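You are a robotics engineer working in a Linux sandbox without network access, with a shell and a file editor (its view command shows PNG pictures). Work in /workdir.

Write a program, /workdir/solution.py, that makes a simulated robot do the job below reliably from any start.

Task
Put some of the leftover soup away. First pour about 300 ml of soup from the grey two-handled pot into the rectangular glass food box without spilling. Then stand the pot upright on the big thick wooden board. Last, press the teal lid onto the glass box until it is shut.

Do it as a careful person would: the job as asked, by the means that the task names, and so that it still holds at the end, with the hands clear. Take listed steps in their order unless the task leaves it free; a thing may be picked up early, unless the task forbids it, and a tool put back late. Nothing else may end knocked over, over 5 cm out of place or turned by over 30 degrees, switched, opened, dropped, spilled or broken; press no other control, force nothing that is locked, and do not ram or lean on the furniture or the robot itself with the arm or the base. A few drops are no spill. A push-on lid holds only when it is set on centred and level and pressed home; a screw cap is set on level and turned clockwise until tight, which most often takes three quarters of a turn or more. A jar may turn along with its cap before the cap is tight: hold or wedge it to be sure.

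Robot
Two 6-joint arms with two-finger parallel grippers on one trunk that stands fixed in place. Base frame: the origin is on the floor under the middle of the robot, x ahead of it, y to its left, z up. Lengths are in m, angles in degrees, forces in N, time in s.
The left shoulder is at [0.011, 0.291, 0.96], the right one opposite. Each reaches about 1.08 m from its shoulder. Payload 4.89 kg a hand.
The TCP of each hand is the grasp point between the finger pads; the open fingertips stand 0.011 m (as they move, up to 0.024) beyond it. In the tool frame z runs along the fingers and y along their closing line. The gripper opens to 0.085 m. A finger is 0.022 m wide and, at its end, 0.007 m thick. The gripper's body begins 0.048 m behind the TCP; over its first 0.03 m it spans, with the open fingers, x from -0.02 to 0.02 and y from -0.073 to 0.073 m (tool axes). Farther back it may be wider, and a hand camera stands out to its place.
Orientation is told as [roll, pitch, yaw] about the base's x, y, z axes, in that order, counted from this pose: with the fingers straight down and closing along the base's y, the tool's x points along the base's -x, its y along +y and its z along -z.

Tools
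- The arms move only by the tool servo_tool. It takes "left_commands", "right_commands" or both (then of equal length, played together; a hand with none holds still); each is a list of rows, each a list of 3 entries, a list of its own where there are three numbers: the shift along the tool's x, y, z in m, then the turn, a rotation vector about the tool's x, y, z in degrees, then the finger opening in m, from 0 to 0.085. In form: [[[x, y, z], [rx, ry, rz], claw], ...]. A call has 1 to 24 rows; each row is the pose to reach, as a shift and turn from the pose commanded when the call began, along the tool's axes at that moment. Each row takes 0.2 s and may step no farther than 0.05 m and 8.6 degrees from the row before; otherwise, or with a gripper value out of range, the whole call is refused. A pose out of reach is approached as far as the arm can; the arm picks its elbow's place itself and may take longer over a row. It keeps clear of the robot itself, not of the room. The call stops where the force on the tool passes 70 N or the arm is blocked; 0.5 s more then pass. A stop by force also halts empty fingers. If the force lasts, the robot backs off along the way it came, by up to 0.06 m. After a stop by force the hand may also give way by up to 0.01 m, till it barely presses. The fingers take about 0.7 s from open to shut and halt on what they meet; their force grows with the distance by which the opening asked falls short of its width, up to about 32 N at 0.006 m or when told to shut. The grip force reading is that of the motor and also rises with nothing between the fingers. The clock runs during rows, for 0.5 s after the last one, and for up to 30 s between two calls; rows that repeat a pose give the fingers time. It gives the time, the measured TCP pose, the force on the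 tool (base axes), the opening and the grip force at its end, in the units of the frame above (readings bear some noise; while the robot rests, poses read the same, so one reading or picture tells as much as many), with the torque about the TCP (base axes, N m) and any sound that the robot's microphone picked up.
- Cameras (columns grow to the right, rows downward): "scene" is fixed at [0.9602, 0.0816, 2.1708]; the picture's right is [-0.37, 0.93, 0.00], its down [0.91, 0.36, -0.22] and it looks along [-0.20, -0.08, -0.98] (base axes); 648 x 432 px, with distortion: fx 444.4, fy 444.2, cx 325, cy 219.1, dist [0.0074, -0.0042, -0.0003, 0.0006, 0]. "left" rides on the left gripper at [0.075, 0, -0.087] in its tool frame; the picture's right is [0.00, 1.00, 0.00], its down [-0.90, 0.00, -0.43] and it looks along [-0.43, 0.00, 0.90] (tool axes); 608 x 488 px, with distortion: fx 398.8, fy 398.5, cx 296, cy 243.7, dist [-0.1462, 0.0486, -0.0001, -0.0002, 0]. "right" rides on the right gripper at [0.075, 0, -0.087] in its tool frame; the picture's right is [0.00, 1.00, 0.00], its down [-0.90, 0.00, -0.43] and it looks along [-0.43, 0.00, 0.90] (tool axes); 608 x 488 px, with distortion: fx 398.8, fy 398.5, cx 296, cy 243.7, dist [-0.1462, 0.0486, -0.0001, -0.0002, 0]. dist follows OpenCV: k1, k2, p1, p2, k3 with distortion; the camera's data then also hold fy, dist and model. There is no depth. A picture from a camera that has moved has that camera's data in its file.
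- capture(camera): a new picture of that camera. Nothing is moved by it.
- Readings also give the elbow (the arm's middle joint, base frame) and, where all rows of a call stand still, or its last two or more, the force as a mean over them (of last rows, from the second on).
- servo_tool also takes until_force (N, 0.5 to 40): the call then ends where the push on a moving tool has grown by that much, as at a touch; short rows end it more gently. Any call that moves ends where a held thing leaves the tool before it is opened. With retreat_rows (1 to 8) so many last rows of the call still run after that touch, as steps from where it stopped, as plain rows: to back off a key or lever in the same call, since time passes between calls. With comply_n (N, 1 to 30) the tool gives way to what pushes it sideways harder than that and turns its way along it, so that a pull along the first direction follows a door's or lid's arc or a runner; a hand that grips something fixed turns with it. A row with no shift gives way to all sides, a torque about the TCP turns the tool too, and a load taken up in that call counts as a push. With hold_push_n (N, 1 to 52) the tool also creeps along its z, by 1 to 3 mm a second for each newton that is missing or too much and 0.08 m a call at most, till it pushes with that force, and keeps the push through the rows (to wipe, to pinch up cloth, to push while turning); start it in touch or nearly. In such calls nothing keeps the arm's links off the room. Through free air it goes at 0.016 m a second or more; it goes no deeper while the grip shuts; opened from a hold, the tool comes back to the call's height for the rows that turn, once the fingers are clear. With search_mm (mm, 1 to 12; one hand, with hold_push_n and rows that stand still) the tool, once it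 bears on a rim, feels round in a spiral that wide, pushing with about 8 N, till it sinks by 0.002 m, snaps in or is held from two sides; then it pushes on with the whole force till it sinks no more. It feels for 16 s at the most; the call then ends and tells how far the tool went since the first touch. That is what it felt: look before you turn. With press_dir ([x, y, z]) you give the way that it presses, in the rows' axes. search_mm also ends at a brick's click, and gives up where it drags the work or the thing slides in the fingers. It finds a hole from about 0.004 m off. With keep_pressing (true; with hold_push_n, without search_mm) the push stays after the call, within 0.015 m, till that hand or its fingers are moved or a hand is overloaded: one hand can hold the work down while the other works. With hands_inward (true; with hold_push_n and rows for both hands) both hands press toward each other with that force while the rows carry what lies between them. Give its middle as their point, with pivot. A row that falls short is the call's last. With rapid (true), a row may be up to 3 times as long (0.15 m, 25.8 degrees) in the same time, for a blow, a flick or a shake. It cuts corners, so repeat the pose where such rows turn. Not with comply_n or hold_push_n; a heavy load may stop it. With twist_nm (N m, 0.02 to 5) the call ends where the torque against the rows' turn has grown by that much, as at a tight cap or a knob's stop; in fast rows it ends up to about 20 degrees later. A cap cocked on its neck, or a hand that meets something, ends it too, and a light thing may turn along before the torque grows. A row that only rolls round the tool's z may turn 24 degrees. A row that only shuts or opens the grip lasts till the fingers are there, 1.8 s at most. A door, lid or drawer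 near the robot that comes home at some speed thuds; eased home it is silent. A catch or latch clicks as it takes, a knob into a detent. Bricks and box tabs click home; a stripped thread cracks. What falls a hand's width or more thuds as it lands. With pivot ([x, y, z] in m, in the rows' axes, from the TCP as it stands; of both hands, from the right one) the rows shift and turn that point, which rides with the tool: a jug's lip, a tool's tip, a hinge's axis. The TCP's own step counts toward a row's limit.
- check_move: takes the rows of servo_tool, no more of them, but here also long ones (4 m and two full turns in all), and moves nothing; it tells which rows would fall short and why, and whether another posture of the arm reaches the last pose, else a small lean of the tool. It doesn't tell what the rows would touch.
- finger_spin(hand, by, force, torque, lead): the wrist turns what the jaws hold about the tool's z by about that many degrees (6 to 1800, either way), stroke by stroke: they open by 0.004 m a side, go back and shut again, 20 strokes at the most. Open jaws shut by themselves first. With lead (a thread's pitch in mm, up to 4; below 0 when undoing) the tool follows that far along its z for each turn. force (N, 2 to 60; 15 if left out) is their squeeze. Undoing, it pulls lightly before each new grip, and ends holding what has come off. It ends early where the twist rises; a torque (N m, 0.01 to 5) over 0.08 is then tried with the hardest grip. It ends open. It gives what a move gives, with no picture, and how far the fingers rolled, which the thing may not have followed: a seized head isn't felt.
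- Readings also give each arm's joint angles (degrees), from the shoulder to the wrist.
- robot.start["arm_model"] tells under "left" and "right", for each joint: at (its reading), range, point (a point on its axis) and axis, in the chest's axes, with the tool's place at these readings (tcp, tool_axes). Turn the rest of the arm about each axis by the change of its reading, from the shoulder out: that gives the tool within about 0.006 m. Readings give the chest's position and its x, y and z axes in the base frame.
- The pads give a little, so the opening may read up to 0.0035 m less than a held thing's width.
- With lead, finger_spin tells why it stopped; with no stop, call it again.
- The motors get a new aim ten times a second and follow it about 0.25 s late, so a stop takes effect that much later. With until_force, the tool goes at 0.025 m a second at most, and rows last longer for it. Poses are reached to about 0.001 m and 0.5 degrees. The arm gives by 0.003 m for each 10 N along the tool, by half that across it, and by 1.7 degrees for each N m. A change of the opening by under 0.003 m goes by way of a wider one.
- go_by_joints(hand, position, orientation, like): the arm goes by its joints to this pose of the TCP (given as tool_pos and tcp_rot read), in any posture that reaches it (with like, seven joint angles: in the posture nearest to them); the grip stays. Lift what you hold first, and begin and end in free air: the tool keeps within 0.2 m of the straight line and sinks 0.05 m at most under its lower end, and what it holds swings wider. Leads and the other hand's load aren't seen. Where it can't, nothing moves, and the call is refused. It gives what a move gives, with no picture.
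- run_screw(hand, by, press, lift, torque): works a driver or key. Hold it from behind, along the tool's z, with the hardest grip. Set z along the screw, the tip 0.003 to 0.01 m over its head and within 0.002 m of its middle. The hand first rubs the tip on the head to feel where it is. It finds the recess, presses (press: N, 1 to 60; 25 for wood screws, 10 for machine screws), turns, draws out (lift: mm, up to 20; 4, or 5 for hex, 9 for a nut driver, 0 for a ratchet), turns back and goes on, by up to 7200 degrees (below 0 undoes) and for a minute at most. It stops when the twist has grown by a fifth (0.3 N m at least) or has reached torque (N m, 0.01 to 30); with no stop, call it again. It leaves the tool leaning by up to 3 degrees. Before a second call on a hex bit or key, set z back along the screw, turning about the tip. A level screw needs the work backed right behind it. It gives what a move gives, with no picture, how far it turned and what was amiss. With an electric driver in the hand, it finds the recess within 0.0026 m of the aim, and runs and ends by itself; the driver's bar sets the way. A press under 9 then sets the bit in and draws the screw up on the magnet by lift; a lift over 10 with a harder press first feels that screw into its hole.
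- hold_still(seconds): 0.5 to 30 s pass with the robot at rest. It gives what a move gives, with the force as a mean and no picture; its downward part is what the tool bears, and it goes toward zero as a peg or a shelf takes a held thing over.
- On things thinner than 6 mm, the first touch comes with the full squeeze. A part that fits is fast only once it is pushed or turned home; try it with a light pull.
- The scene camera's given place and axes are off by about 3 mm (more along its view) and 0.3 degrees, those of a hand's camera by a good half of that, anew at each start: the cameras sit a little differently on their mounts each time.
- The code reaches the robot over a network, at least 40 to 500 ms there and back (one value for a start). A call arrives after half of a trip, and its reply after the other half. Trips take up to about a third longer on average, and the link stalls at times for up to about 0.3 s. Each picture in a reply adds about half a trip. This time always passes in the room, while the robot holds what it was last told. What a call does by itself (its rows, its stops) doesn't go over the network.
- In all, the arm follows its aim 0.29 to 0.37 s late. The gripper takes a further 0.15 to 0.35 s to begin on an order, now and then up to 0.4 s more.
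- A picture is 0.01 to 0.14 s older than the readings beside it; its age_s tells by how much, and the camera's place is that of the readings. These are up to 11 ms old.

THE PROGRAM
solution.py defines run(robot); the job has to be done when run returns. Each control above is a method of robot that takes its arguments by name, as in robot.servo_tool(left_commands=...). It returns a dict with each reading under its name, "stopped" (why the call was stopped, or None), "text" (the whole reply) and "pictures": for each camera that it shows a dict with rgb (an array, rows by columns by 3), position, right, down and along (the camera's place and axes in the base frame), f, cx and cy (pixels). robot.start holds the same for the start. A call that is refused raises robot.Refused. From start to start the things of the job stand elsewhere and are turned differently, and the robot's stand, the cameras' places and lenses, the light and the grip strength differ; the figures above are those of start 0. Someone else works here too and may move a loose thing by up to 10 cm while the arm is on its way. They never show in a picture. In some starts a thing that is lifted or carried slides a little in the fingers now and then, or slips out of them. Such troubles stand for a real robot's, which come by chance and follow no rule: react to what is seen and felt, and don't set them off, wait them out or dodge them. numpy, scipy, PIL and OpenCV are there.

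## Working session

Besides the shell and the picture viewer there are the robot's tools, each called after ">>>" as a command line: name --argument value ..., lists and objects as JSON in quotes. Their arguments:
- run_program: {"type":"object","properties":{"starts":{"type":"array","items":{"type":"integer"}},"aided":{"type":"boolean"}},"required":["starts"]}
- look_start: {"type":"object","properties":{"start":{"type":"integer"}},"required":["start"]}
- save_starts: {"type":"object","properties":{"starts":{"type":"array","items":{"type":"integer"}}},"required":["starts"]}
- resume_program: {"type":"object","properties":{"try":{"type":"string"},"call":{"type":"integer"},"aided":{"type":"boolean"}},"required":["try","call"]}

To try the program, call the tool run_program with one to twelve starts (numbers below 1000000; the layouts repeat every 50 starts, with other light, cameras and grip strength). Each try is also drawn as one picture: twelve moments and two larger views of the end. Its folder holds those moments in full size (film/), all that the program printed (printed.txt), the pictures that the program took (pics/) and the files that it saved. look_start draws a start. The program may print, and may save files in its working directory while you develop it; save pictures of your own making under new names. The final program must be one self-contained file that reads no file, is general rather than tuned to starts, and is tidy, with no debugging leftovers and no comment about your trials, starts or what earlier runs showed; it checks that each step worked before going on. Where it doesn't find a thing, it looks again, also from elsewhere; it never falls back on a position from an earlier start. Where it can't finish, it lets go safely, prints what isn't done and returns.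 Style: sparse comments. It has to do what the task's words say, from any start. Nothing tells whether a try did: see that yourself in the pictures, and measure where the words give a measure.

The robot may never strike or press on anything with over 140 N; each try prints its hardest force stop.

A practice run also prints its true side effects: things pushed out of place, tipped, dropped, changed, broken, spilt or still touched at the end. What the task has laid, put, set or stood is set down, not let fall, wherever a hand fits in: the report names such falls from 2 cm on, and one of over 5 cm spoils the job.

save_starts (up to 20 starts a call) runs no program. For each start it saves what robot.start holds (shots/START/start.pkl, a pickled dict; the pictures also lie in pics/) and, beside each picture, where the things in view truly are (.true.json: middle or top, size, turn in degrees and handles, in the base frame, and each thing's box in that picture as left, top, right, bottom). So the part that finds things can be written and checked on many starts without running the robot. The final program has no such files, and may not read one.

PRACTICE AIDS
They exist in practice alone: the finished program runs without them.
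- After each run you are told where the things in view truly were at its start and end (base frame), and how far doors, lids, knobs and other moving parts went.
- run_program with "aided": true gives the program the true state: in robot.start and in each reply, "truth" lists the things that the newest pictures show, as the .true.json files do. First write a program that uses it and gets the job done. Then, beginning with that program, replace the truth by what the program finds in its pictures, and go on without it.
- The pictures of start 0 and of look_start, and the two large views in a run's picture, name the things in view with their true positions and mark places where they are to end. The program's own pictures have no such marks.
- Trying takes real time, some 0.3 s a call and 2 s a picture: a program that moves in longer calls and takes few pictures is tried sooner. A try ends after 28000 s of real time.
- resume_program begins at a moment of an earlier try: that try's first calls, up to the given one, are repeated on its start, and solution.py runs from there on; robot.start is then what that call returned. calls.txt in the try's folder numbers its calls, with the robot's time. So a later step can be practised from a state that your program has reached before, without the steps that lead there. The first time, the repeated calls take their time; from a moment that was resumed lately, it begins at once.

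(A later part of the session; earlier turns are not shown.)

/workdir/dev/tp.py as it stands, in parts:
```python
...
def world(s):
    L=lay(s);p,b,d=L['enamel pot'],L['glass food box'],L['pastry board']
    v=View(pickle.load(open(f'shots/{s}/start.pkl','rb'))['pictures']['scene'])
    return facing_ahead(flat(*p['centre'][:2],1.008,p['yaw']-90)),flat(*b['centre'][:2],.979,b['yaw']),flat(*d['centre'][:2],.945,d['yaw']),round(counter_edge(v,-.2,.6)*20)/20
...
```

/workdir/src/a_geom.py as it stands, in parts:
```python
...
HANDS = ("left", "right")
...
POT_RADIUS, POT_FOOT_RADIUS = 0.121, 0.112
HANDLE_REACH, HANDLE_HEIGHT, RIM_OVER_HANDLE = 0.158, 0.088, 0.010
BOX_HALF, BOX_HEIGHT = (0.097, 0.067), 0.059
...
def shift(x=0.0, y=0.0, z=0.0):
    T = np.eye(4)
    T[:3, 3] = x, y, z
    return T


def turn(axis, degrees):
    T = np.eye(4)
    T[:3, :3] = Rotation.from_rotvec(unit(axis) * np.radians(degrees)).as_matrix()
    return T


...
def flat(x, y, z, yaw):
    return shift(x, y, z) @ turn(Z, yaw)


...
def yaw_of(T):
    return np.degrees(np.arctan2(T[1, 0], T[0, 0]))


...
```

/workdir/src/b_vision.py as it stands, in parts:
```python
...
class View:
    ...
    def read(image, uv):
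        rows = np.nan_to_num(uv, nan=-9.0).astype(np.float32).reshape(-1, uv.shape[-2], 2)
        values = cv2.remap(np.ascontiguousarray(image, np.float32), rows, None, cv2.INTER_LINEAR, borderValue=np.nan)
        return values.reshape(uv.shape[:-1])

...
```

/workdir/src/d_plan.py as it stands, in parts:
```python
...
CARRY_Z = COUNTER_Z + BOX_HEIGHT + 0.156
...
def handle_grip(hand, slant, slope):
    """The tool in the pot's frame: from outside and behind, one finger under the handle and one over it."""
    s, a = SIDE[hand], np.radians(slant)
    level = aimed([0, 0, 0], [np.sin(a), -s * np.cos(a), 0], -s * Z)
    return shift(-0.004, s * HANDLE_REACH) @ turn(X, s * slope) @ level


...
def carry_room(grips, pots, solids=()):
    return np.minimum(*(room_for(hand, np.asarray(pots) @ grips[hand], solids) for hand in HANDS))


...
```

>>> run_program --starts '[3,4,5,6,13,16,17,25]' --aided true

```text
start 3: the program ran to its end; ended at 58 s after 24 calls; force stops 0; side effects: food box/cap is still touched; picture: runs/015_start3/film.png
truly, at the start (base frame, m): enamel pot middle [0.758, -0.08, 0.969], turned 180.0 degrees; glass food box middle [0.921, 0.199, 0.95], turned 67.0 degrees; pastry board middle [0.958, -0.446, 0.92], turned 180.0 degrees
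truly, at the end (base frame, m): enamel pot middle [0.758, -0.08, 0.969], turned 180.0 degrees; glass food box middle [0.921, 0.199, 0.95], turned 67.0 degrees; pastry board middle [0.958, -0.446, 0.92], turned 180.0 degrees; box lid middle [0.454, 0.361, 1.175], turned -179.0 degrees
FAIL the left arm finds no way to the box with the lid

start 4: the program ran to its end; ended at 79 s after 41 calls; force stops 0; side effects: none; picture: runs/015_start4/film.png
truly, at the start (base frame, m): enamel pot middle [0.799, -0.064, 0.969], turned -26.0 degrees; glass food box middle [0.866, 0.288, 0.95], turned 56.0 degrees; pastry board middle [0.95, -0.446, 0.92], turned 180.0 degrees; box lid middle [0.62, 0.4, 0.925], turned 180.0 degrees
truly, at the end (base frame, m): enamel pot middle [0.799, -0.064, 0.969], turned -26.0 degrees; glass food box middle [0.866, 0.288, 0.95], turned 56.0 degrees; pastry board middle [0.95, -0.446, 0.92], turned 180.0 degrees
shut

start 5: the program ran to its end; ended at 73 s after 38 calls; force stops 0; side effects: none; picture: runs/015_start5/film.png
truly, at the start (base frame, m): enamel pot middle [0.797, -0.119, 0.969], turned -180.0 degrees; glass food box middle [0.67, 0.152, 0.95], turned -86.0 degrees; pastry board middle [0.92, -0.527, 0.92], turned -180.0 degrees; box lid middle [0.62, 0.35, 0.925], turned -180.0 degrees
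truly, at the end (base frame, m): enamel pot middle [0.797, -0.119, 0.969], turned -180.0 degrees; glass food box middle [0.67, 0.152, 0.95], turned -86.0 degrees; pastry board middle [0.92, -0.527, 0.92], turned -180.0 degrees; box lid middle [0.67, 0.152, 0.978], turned 93.0 degrees
shut

start 6: the program ran to its end; ended at 437 s after 150 calls; force stops 0; side effects: none; picture: runs/015_start6/film.png
truly, at the start (base frame, m): enamel pot middle [0.728, -0.08, 0.969], turned -180.0 degrees; glass food box middle [0.862, 0.168, 0.95], turned 10.0 degrees; pastry board middle [0.928, -0.445, 0.93], turned 180.0 degrees
truly, at the end (base frame, m): enamel pot middle [0.728, -0.08, 0.969], turned -180.0 degrees; glass food box middle [0.893, 0.181, 0.95], turned 6.0 degrees; pastry board middle [0.928, -0.445, 0.93], turned 180.0 degrees
FAIL the lid could not be shut

start 13: the program ran to its end; ended at 87 s after 41 calls; force stops 0; side effects: none; picture: runs/015_start13/film.png
truly, at the start (base frame, m): enamel pot middle [0.874, -0.067, 0.969], turned -87.0 degrees; glass food box middle [0.879, 0.224, 0.95], turned -154.0 degrees; pastry board middle [0.957, -0.446, 0.92], turned 180.0 degrees; box lid middle [0.62, 0.4, 0.925], turned 180.0 degrees
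truly, at the end (base frame, m): enamel pot middle [0.874, -0.067, 0.969], turned -87.0 degrees; glass food box middle [0.879, 0.224, 0.95], turned -154.0 degrees; pastry board middle [0.957, -0.446, 0.92], turned 180.0 degrees
shut

start 16: the program ran to its end; ended at 54 s after 27 calls; force stops 0; side effects: food box/cap is still touched; picture: runs/015_start16/film.png
truly, at the start (base frame, m): enamel pot middle [0.719, -0.068, 0.969], turned 160.0 degrees; glass food box middle [0.939, 0.226, 0.95], turned -97.0 degrees; pastry board middle [0.918, -0.461, 0.93], turned 177.0 degrees
truly, at the end (base frame, m): enamel pot middle [0.719, -0.068, 0.969], turned 160.0 degrees; glass food box middle [0.939, 0.226, 0.95], turned -97.0 degrees; pastry board middle [0.918, -0.461, 0.93], turned 177.0 degrees; box lid middle [0.461, 0.361, 1.178], turned -179.0 degrees
FAIL the left arm finds no way to the box with the lid

start 17: the program ran to its end; ended at 113 s after 51 calls; force stops 0; side effects: none; picture: runs/015_start17/film.png
truly, at the start (base frame, m): enamel pot middle [0.848, -0.042, 0.969], turned 162.0 degrees; glass food box middle [0.933, 0.255, 0.95], turned 154.0 degrees; pastry board middle [0.808, -0.427, 0.93], turned -175.0 degrees; box lid middle [0.67, 0.4, 0.925], turned 180.0 degrees
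truly, at the end (base frame, m): enamel pot middle [0.848, -0.042, 0.969], turned 162.0 degrees; glass food box middle [0.933, 0.255, 0.95], turned 154.0 degrees; pastry board middle [0.808, -0.427, 0.93], turned -175.0 degrees
shut

start 25: the program ran to its end; ended at 71 s after 38 calls; force stops 0; side effects: none; picture: runs/015_start25/film.png
truly, at the start (base frame, m): enamel pot middle [0.786, -0.113, 0.969], turned -168.0 degrees; glass food box middle [0.872, 0.253, 0.95], turned 116.0 degrees; pastry board middle [0.92, -0.475, 0.92], turned 180.0 degrees; box lid middle [0.62, 0.4, 0.925], turned 180.0 degrees
truly, at the end (base frame, m): enamel pot middle [0.786, -0.113, 0.969], turned -168.0 degrees; glass food box middle [0.872, 0.253, 0.95], turned 116.0 degrees; pastry board middle [0.92, -0.475, 0.92], turned 180.0 degrees
shut
```

```bash
cd /workdir && cat > dev/lg.sh <<'E'
#!/bin/bash
# usage: lg.sh run_dir [from] [to]
sed -E "s/\{'stopped': \"stopped in row ([0-9]+) \((left|right) hand\): the force on the tool changed.*/STOPF \1/; s/M\[[^]]*\] //g" runs/$1/log.txt | sed -n "${2:-1},${3:-9999}p" | cut -c1-${W:-200}
E
chmod +x dev/lg.sh; dev/lg.sh 015_start3 14; echo; dev/lg.sh 015_start6 14 75; echo; dev/lg.sh 015_start17 14
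```

```text
  20.2   #8 servo l [0.8147, 0.1952, 1.2164] [11.2, 28.6, -149.9] F[1.2, 0.7, -0.3] w0.0850/0 
  20.2    TRUTH box lid [0.62, 0.4, 0.925] 180.0 tilt 0 [0.92, 0.929]
  20.2   spot glass box (0.9228 0.2005 0.9790 66.4) err 1.8 1.5 -0.6 [0.41]
  20.2   spot lid (0.6128 0.3995 0.9250 1.5) err -7.2 -0.5 1.5 [0.05 0.58]
  29.2   #11 servo l [0.6125, 0.3805, 1.1859] [3.6, 2.5, -15.9] F[0.1, 0.4, -0.4] w0.0850/0 
  31.5   #12 servo l [0.5909, 0.4003, 1.1831] [0.2, 2.4, -2.2] F[-0.7, 0.5, 0.7] w0.0850/0 
  31.5   spot lid (0.6185 0.3998 0.9250 -0.2) err -1.5 -0.2 -0.2 [0.86]
  31.5 < survey False
  31.5 > pick (-0.1016 0.0383 0.0000 -140.0) False
  37.9   #14 servo l [0.4815, 0.4378, 1.1151] [-90.1, 0.1, 39.7] F[-0.3, -0.8, -0.1] w0.0302/0 
  40.4   #15 servo l [0.481, 0.4391, 0.9247] [-90.2, 0.1, 39.6] F[0.3, -0.2, 0.6] w0.0302/0 
  40.4   spot lid (0.6125 0.3993 0.9250 0.4) err -7.5 -0.7 0.4 [0.67]
  44.4   #17 servo l [0.516, 0.4387, 0.9253] [-90.1, 0.1, 39.7] F[0.7, -0.2, 0.1] w0.0302/0 
  46.2   #18 servo l [0.5172, 0.4386, 0.9254] [-90.1, 0.1, 39.7] F[0.28, -0.14, 0.36] w0.0097/20 
  49.1   #19 servo l [0.5163, 0.4382, 1.0654] [-90.1, 0.1, 39.7] F[0.0, 1.3, -0.1] w0.0097/21 
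  49.1 < pick True
  49.1 > lay (-0.1016 0.0383 0.0000 -140.0)
  49.1    TRUTH box lid [0.619, 0.399, 1.064] 180.0 tilt 1 [1.058, 1.07]
  49.1   spot glass box (0.9158 0.2003 0.9790 67.0) err -5.2 1.3 -0.0 [0.28]
  49.1   REFUSED go_by_joints it found no way there; nothing moved
  52.7   #22 servo l [0.5166, 0.4371, 1.16] [-90.1, 0.1, 39.7] F[0.2, -0.1, -0.3] w0.0097/20 
  57.6   #23 servo l [0.3998, 0.3595, 1.2706] [0.1, -0.2, 0.0] F[0.3, -0.3, -0.2] w0.0096/21 
  57.6    TRUTH box lid [0.454, 0.361, 1.175] -179.0 tilt 91 [1.054, 1.295]
  57.6 end, real 121 s

  14.4    TRUTH box lid [0.67, 0.4, 0.925] -180.0 tilt 0 [0.92, 0.929]
  14.4   spot glass box (0.8610 0.1665 0.9790 10.1) err -1.0 -1.5 0.1 [0.43]
  14.4   spot lid (0.6683 0.4013 0.9250 0.6) err -1.7 1.3 0.6 [0.1  0.55]
  20.1   #10 servo l [0.6474, 0.4008, 1.1839] [0.0, 2.5, -1.5] F[0.6, -0.2, -0.2] w0.0850/0 
  20.1   spot lid (0.6690 0.3978 0.9250 -0.0) err -1.0 -2.2 -0.0 [0.82]
  20.1 < survey False
  20.1 > pick (-0.1026 -0.0087 0.0000 100.0) True
  25.9   #12 go_by l [0.5312, 0.3894, 1.1153] [89.8, 0.0, -80.2] F[-0.3, 0.0, -0.3] w0.0850/0 
  28.2   #13 servo l [0.5318, 0.3897, 0.9255] [90.2, 0.1, -80.1] F[-0.6, -0.3, 0.6] w0.0306/0 
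  28.2   spot lid (0.6668 0.4023 0.9250 -0.4) err -3.2 2.3 -0.4 [0.69]
  32.0   #15 servo l [0.567, 0.389, 0.9254] [90.2, 0.1, -80.1] F[0.1, 0.7, -0.4] w0.0306/0 
  33.8   #16 servo l [0.567, 0.389, 0.9257] [90.5, 0.0, -80.1] F[0.0, 0.03, 0.5] w0.0091/25 
  36.6   #17 servo l [0.5666, 0.3888, 1.0659] [90.2, 0.1, -80.1] F[0.0, -0.2, -0.4] w0.0100/25 
  36.6 < pick True
  36.6 > lay (-0.1026 -0.0087 0.0000 100.0)
  36.6    TRUTH box lid [0.667, 0.4, 1.039] -180.0 tilt 16 [1.006, 1.071]
  36.6   spot glass box (0.8593 0.1703 0.9790 8.8) err -2.7 2.3 -1.2 [0.32]
  41.0   #19 servo l [0.7208, 0.1396, 1.0807] [83.7, 1.0, -71.6] F[-1.1, -0.5, 0.5] w0.0100/25 
  43.4   #20 servo l [0.766, 0.1471, 1.0155] [83.8, 1.0, -71.1] F[-1.1, -0.2, 0.5] w0.0092/25 
  43.4    TRUTH glass food box [0.878, 0.175, 0.95] 7.0 tilt 0 [0.92, 0.979]
  43.4    TRUTH box lid [0.866, 0.174, 0.999] -171.0 tilt 9 [0.978, 1.02]
  43.4   spot lid (0.8629 0.1720 1.0013 7.3) err -3.1 -2.0 -1.7 [0.59]
  45.8   #22 servo l [0.7692, 0.1442, 1.0159] [83.7, 1.0, -70.0] F[-3.1, -0.3, 0.8] w0.0092/24 
  48.2   #23 servo l [0.7699, 0.1434, 1.0008] [84.7, 0.7, -69.8] F[-1.0, 0.7, 3.3] w0.0097/25 
  50.2   #24 servo l [0.7647, 0.1426, 1.0002] [84.6, 0.8, -69.9] F[1.2, 0.1, 3.5] w0.0097/25 
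  51.9   #25 servo l [0.7643, 0.1424, 0.9999] [83.7, 1.5, -69.9] F[-0.12, -0.07, 0.42] w0.0196/0 
  55.1   #26 servo l [0.7246, 0.1368, 1.0007] [83.7, 1.4, -69.9] F[0.3, 0.1, 0.7] w0.0196/0 
  57.3   #27 servo l [0.7234, 0.1384, 1.1704] [83.6, 1.5, -69.9] F[0.2, 0.9, -0.3] w0.0196/0 
  57.3 > survey
  62.8   #28 go_by l [0.7976, 0.1863, 1.229] [0.1, -7.4, -17.5] F[0.1, 0.3, 0.7] w0.0196/0 
  62.8    TRUTH glass food box [0.882, 0.175, 0.95] 8.0 tilt 0 [0.92, 0.979]
  62.8    TRUTH box lid [0.84, 0.168, 0.982] -173.0 tilt 4 [0.969, 0.995]
  62.8 < survey True
  62.8 > slide (0.8610 0.1665 0.9790 10.1)
  62.8 > touch (0.8384 0.1668 0.9968 -173.3) 0.085
  66.4   #30 servo l [0.8372, 0.1663, 1.1172] [0.0, -10.0, 6.8] F[-0.7, -0.4, 0.3] w0.0854/0 
  68.2   #31 servo l [0.838, 0.1664, 1.0124] [0.0, -10.0, 6.8] F[0.3, 0.5, 0.3] w0.0854/0 
  71.1   #32 servo l [0.8376, 0.1661, 0.9975] [0.0, -10.0, 6.7] F[0.0, -1.2, 1.9] w0.0854/0 STOPF 10
  71.1 < touch True
  74.1   #33 servo l [0.8583, 0.1662, 0.9983] [0.1, -9.8, 9.8] F[-1.79, -0.43, 2.98] w0.0854/0 
  74.1 > lift_off
  75.9   #34 servo l [0.8589, 0.1653, 1.0468] [0.1, -10.0, 10.1] F[-0.7, -1.3, 0.5] w0.0854/0 
  77.5   #35 servo l [0.8604, 0.1657, 1.1275] [0.0, -10.1, 10.1] F[-0.2, -0.2, 0.7] w0.0854/0 
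  77.5 > press
  77.5 > touch (0.8569 0.1658 1.0076 -169.9) 0.000
  78.9   #36 servo l [0.8573, 0.1666, 1.1278] [0.1, -10.0, 10.1] F[-0.3, 0.2, 0.4] w0.0003/20 
  80.7   #37 servo l [0.8586, 0.1655, 1.0237] [0.1, -10.0, 10.1] F[-0.6, -0.1, -0.2] w0.0003/20 
  83.3   #38 servo l [0.8573, 0.1658, 1.0115] [0.1, -9.9, 10.1] F[0.2, 0.3, 0.5] w0.0003/15 STOPF 9
  83.3 < touch True
  85.9   #39 servo l [0.8567, 0.1659, 1.0103] [-0.4, -10.6, 10.1] F[-0.87, 0.54, 26.1] w0.0003/15 
 103.1   #40 servo l [0.8506, 0.1672, 1.0104] [-0.3, -9.8, 10.1] F[-0.48, -0.19, 8.76] w0.0003/15 {'the left tool went since the first touch': [-0.0062, 0.0012, 0.0002]}
 103.1 > lift_off
 104.9   #41 servo l [0.8513, 0.1701, 1.0566] [-0.1, -9.9, 10.1] F[-0.3, -0.2, 0.5] w0.0003/20 
 106.5   #42 servo l [0.8501, 0.1691, 1.1354] [-0.1, -9.9, 10.1] F[-0.2, -0.5, -0.3] w0.0003/20 
 106.5 < press False
 106.5 > survey
 108.9   #43 servo l [0.7955, 0.1859, 1.2284] [0.1, -7.7, -17.5] F[0.1, -0.2, 0.2] w0.0850/0 
 108.9    TRUTH glass food box [0.887, 0.176, 0.95] 8.0 tilt 0 [0.92, 0.979]
 108.9    TRUTH box lid [0.849, 0.171, 0.981] -171.0 tilt 3 [0.97, 0.992]
 108.9 < survey True
 108.9 > slide (0.8610 0.1665 0.9790 10.1)
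 108.9 > touch (0.8464 0.1692 0.9968 -171.8) 0.085

  15.8   #7 servo l [0.8049, 0.244, 1.2286] [14.5, 25.8, -131.1] F[-0.4, 0.8, 0.7] w0.0853/0 
  17.7   #8 servo l [0.8308, 0.244, 1.2159] [11.0, 28.5, -146.4] F[-0.5, -0.3, 0.1] w0.0853/0 
  17.7   spot glass box (0.9345 0.2578 0.9790 153.9) err 1.5 2.8 -0.1 [0.44]
  17.7   spot lid (0.6708 0.4073 0.9250 -0.0) err 0.8 7.3 -0.0 [0.18 0.56]
  25.2   #11 servo l [0.6658, 0.3927, 1.1856] [3.3, 2.4, -14.6] F[0.3, 0.3, 0.5] w0.0853/0 
  27.1   #12 servo l [0.6493, 0.4081, 1.1832] [-0.1, 2.6, -1.0] F[0.3, 0.1, -0.3] w0.0853/0 
  27.1   spot lid (0.6688 0.3980 0.9250 179.7) err -1.2 -2.0 -0.3 [0.79]
  27.1 < survey False
  27.1 > pick (-0.1026 -0.0087 0.0000 100.0) True
  32.2   #14 go_by l [0.5306, 0.39, 1.1151] [90.0, -0.1, -80.5] F[-0.5, -1.6, 0.4] w0.0853/0 
  34.3   #15 servo l [0.5299, 0.3891, 0.9253] [90.0, -0.1, -80.4] F[0.2, -0.5, 0.3] w0.0301/0 
  34.3   spot lid (0.6715 0.4068 0.9250 -0.4) err 1.5 6.8 -0.4 [0.67]
  37.1   #17 servo l [0.5302, 0.3883, 1.1147] [89.9, -0.1, -80.4] F[-0.6, -0.6, -0.4] w0.0301/0 
  37.1 < pick False
  37.1 > survey
  42.6   #18 go_by l [0.8315, 0.2467, 1.2159] [11.0, 28.4, -146.3] F[0.4, -0.5, 0.1] w0.0301/0 
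  42.6   spot glass box (0.9350 0.2583 0.9790 154.3) err 2.0 3.3 0.3 [0.41]
  42.6   spot lid (0.6708 0.4063 0.9250 -0.4) err 0.8 6.3 -0.4 [0.28 0.55]
  49.9   #21 servo l [0.6658, 0.3923, 1.1861] [3.6, 2.5, -14.9] F[0.3, 0.4, 1.2] w0.0857/0 
  51.8   #22 servo l [0.6491, 0.4064, 1.1821] [0.2, 2.5, -1.3] F[-0.1, -0.2, 0.4] w0.0857/0 
  51.8   spot lid (0.6688 0.3983 0.9250 -0.3) err -1.2 -1.7 -0.3 [0.79]
  51.8 < survey False
  51.8 > pick (-0.1026 -0.0087 0.0000 100.0) True
  56.9   #24 go_by l [0.5313, 0.3902, 1.1152] [89.8, 0.1, -80.4] F[0.2, 0.1, -0.5] w0.0857/0 
  59.0   #25 servo l [0.5306, 0.3891, 0.9246] [89.8, 0.1, -80.4] F[-1.0, -0.8, -0.7] w0.0301/0 
  59.0   spot lid (0.6715 0.4068 0.9250 -0.4) err 1.5 6.8 -0.4 [0.67]
  62.0   #27 servo l [0.5667, 0.3898, 0.9247] [89.8, 0.1, -80.4] F[0.1, 0.3, -0.1] w0.0301/0 
  63.5   #28 servo l [0.5668, 0.3897, 0.9251] [90.3, 0.0, -80.4] F[0.27, -0.08, 0.79] w0.0090/27 
  66.0   #29 servo l [0.566, 0.3901, 1.0648] [89.9, 0.1, -80.4] F[0.5, -0.3, 0.0] w0.0090/27 
  66.0 < pick True
  66.0 > lay (-0.1026 -0.0087 0.0000 100.0)
  66.0    TRUTH box lid [0.67, 0.4, 1.062] -180.0 tilt 2 [1.054, 1.07]
  66.0   spot glass box (0.9358 0.2610 0.9790 153.4) err 2.8 6.0 -0.6 [0.3]
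  69.3   #31 servo l [0.8058, 0.3164, 1.0803] [83.8, 1.2, -106.7] F[0.7, -0.5, -0.3] w0.0090/26 
  71.4   #32 servo l [0.8471, 0.2968, 1.0163] [83.9, 1.2, -106.6] F[0.4, 0.3, -0.4] w0.0090/27 
  71.4    TRUTH box lid [0.944, 0.261, 1.002] 154.0 tilt 8 [0.983, 1.022]
  71.4   spot lid (0.9450 0.2658 1.0022 -27.2) err 1.0 4.8 -1.2 [0.6]
  73.2   #34 servo l [0.8431, 0.2872, 1.0155] [83.8, 1.2, -106.1] F[-0.8, -0.7, -1.1] w0.0090/27 
  75.3   #35 servo l [0.8433, 0.2874, 1.0001] [84.3, 0.9, -106.1] F[-1.0, 0.8, 2.8] w0.0090/26 
  77.1   #36 servo l [0.8384, 0.2899, 1.0] [84.3, 0.9, -106.1] F[0.5, -0.6, 2.2] w0.0090/27 
  78.4   #37 servo l [0.8381, 0.2899, 1.0003] [84.0, 1.1, -106.1] F[0.03, -0.49, 3.56] w0.0204/0 
  81.3   #38 servo l [0.8016, 0.3068, 0.9987] [83.8, 1.1, -106.1] F[0.6, 0.4, 0.7] w0.0198/0 
  83.2   #39 servo l [0.8009, 0.3087, 1.1701] [83.7, 1.1, -106.1] F[1.3, -0.3, -0.2] w0.0198/0 
  83.2 > survey
  88.7   #40 go_by l [0.8319, 0.2473, 1.2156] [11.0, 28.4, -146.2] F[0.1, 0.7, 0.1] w0.0198/0 
  88.7    TRUTH box lid [0.933, 0.254, 0.979] 154.0 tilt 0 [0.975, 0.984]
  88.7 < survey True
  88.7 > press
  88.7 > touch (0.9268 0.2576 1.0066 -175.7) 0.000
  95.5   #42 servo l [0.916, 0.2564, 1.1368] [8.4, -18.5, -15.1] F[0.3, -0.3, -0.1] w0.0002/20 
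  97.6   #43 servo l [0.926, 0.2578, 1.1263] [0.0, -19.9, 4.4] F[0.2, 0.4, 0.2] w0.0002/21 
  99.1   #44 servo l [0.9273, 0.2581, 1.0222] [0.0, -19.9, 4.3] F[0.3, -0.7, 0.0] w0.0002/20 
 101.6   #45 servo l [0.9268, 0.2583, 1.0102] [0.0, -19.9, 4.3] F[0.2, 0.4, 0.2] w0.0002/17 STOPF 10
 101.6 < touch True
 103.9   #46 servo l [0.926, 0.2584, 1.0083] [0.1, -21.0, 4.4] F[-1.81, 1.65, 25.69] w0.0002/17 {'heard': 'snap'}
 103.9 > lift_off
 105.5   #47 servo l [0.9264, 0.2578, 1.0354] [0.0, -19.8, 4.3] F[0.8, -0.2, -0.1] w0.0002/20 
 106.8   #48 servo l [0.9265, 0.2578, 1.114] [0.0, -19.8, 4.3] F[-0.5, -0.4, 0.8] w0.0002/21 
 106.8 < press True
 107.9   #49 servo l [0.9258, 0.2587, 1.1594] [0.0, -19.9, 4.3] F[0.1, 0.6, -0.5] w0.0002/21 
 112.6   #50 servo l [0.3988, 0.3601, 1.2681] [0.1, -0.4, -0.2] F[0.7, -0.1, 0.7] w0.0002/20 
 112.6 end, real 256 s
```

```bash
cd /workdir && cat > /tmp/d.py <<'E'
exec(open('dev/tp.py').read().split("if __name__")[0])
def pouring2(box, heading, tilt, behind):
    across = np.radians(heading - yaw_of(box))
    to_wall = 1 / np.hypot(np.cos(across) / BOX_HALF[0], np.sin(across) / BOX_HALF[1])
    lip = POT_RADIUS * np.cos(np.radians(tilt)) + RIM_OVER_HANDLE * np.sin(np.radians(tilt))
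    return flat(*box[:2, 3], CARRY_Z+.003, heading) @ shift(-lip - to_wall+behind) @ turn(Y, tilt)
GS=((35,32),(45,30),(35,40),(22,34),(45,40),(55,25),(55,32),(62,25),(45,20),(55,15))
print(GS)
for s in (3,16,17,11,13,4,33,0,25,22,28):
    pot,box,board,edge=world(s)
    for behind in (.065,.075):
        o='%2d %.2f %.2f %4.0f b%.3f'%(s,*box[:2,3],(yaw_of(box)+90)%180-90,behind)
        for g in GS:
            grips={h:handle_grip(h,*g) for h in HANDS}
            hs=np.arange(-50,51,5)
            room=carry_room(grips,[[pouring2(box,h,t,behind) for t in (0,30,48,60)] for h in hs])
            b=room.min(1).argmax()
            o+=' %4.0f@%3d/%d'%(1000*room[b].min(),hs[b],room[b].argmin())
        print(o)
E
python3 /tmp/d.py
```

```text
((35, 32), (45, 30), (35, 40), (22, 34), (45, 40), (55, 25), (55, 32), (62, 25), (45, 20), (55, 15))
 3 0.92 0.20   67 b0.065   -8@  0/3   15@ -5/3  -39@  0/3  -44@  0/3   -9@ -5/3   46@ -5/3   29@ -5/3   54@-10/3   43@ -5/3   70@ -5/3
 3 0.92 0.20   67 b0.075  -16@  0/3    7@ -5/3  -48@  0/3  -52@  0/3  -17@ -5/3   39@ -5/3   21@ -5/3   46@-10/3   35@ -5/3   63@ -5/3
16 0.94 0.23   83 b0.065  -33@  0/3   -6@ -5/3  -65@  0/3  -67@  0/3  -29@ -5/3   19@ -5/3    2@ -5/3   27@-10/3   21@ -5/3   43@ -5/3
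16 0.94 0.23   83 b0.075  -42@  0/3  -15@ -5/3  -73@  0/3  -76@  0/3  -38@ -5/3   12@ -5/3   -6@ -5/3   20@-10/3   13@ -5/3   35@ -5/3
17 0.93 0.26  -26 b0.065  -19@  0/3   13@ -5/3  -47@ -5/3  -51@  0/3  -15@ -5/3   33@-10/3   20@-10/3   35@-10/3   39@ -5/3   53@ -5/3
17 0.93 0.26  -26 b0.075  -28@  0/3    5@ -5/3  -55@ -5/3  -59@  0/3  -23@ -5/3   25@-10/3   12@-10/3   29@-10/3   31@ -5/3   45@ -5/3
11 0.88 0.21   69 b0.065   20@  0/3   45@ -5/3  -11@  0/3  -14@  0/3   22@ -5/3   71@ -5/3   53@ -5/3   77@-10/3   65@  0/0   81@  0/3
11 0.88 0.21   69 b0.075   12@  0/3   37@ -5/3  -20@  0/3  -23@  0/3   13@ -5/3   63@ -5/3   45@ -5/3   70@-10/3   61@  0/3   73@  0/3
13 0.88 0.22   26 b0.065   37@  0/3   60@ -5/3    5@  0/3    3@  0/3   36@ -5/3   80@ -5/0   65@ -5/3   81@-10/0   67@  5/3   86@  0/0
13 0.88 0.22   26 b0.075   28@  0/3   52@ -5/3   -3@  0/3   -6@  0/3   29@ -5/3   75@ -5/3   57@ -5/3   78@-10/3   60@  0/0   87@  0/3
 4 0.87 0.29   56 b0.065   12@  0/3   41@ -5/3  -13@ -5/3  -15@  0/3    9@ -5/3   52@ -5/3   44@-10/3   53@-10/3   41@  0/0   61@  0/0
 4 0.87 0.29   56 b0.075    4@  0/3   34@ -5/3  -21@ -5/3  -24@  0/3    2@ -5/3   46@-10/0   38@-10/3   47@-10/3   43@  0/0   56@  0/3
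33 0.86 0.28  -67 b0.065   12@  0/3   44@ -5/3  -11@ -5/3  -16@  0/3   12@ -5/3   55@ -5/3   49@-10/3   58@-10/3   42@  0/0   63@  0/0
33 0.86 0.28  -67 b0.075    4@  0/3   37@ -5/3  -19@ -5/3  -24@  0/3    5@ -5/3   47@ -5/3   42@-10/3   51@-10/3   44@  0/0   57@  0/3
 0 0.85 0.27  -81 b0.065   26@  0/3   58@ -5/3   -1@ -5/3   -4@  0/3   25@ -5/3   64@ -5/0   63@-10/3   64@-10/0   51@  5/3   67@  0/0
 0 0.85 0.27  -81 b0.075   17@  0/3   50@ -5/3   -9@ -5/3  -12@  0/3   18@ -5/3   61@ -5/3   56@-10/3   66@-10/3   46@  0/0   69@  0/0
25 0.87 0.25  -64 b0.065   18@  0/3   49@ -5/3  -10@ -5/3  -13@  0/3   20@ -5/3   65@ -5/3   56@-10/3   70@-10/3   51@  0/0   74@  0/3
25 0.87 0.25  -64 b0.075   10@  0/3   41@ -5/3  -18@ -5/3  -22@  0/3   13@ -5/3   57@ -5/3   48@-10/3   63@-10/3   53@  0/0   66@  0/3
22 0.87 0.24  -38 b0.065   38@  0/3   67@ -5/0    9@ -5/3    5@  0/3   41@ -5/3   73@ -5/0   70@-10/0   82@ -5/3   62@  5/3   79@  0/0
22 0.87 0.24  -38 b0.075   29@  0/3   59@ -5/3    0@ -5/3   -3@  0/3   33@ -5/3   75@ -5/0   66@-10/3   76@-10/0   55@  0/0   81@  0/0
28 0.86 0.27  -10 b0.065   43@  0/3   58@ -5/0   17@ -5/3   14@  0/3   41@ -5/3   72@  0/3   66@ -5/3   79@ -5/3   58@  5/0   81@  5/3
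28 0.86 0.27  -10 b0.075   35@  0/3   60@ -5/0    9@ -5/3    6@  0/3   34@ -5/3   64@  0/3   61@-10/0   72@ -5/3   59@  5/3   72@  5/3
```

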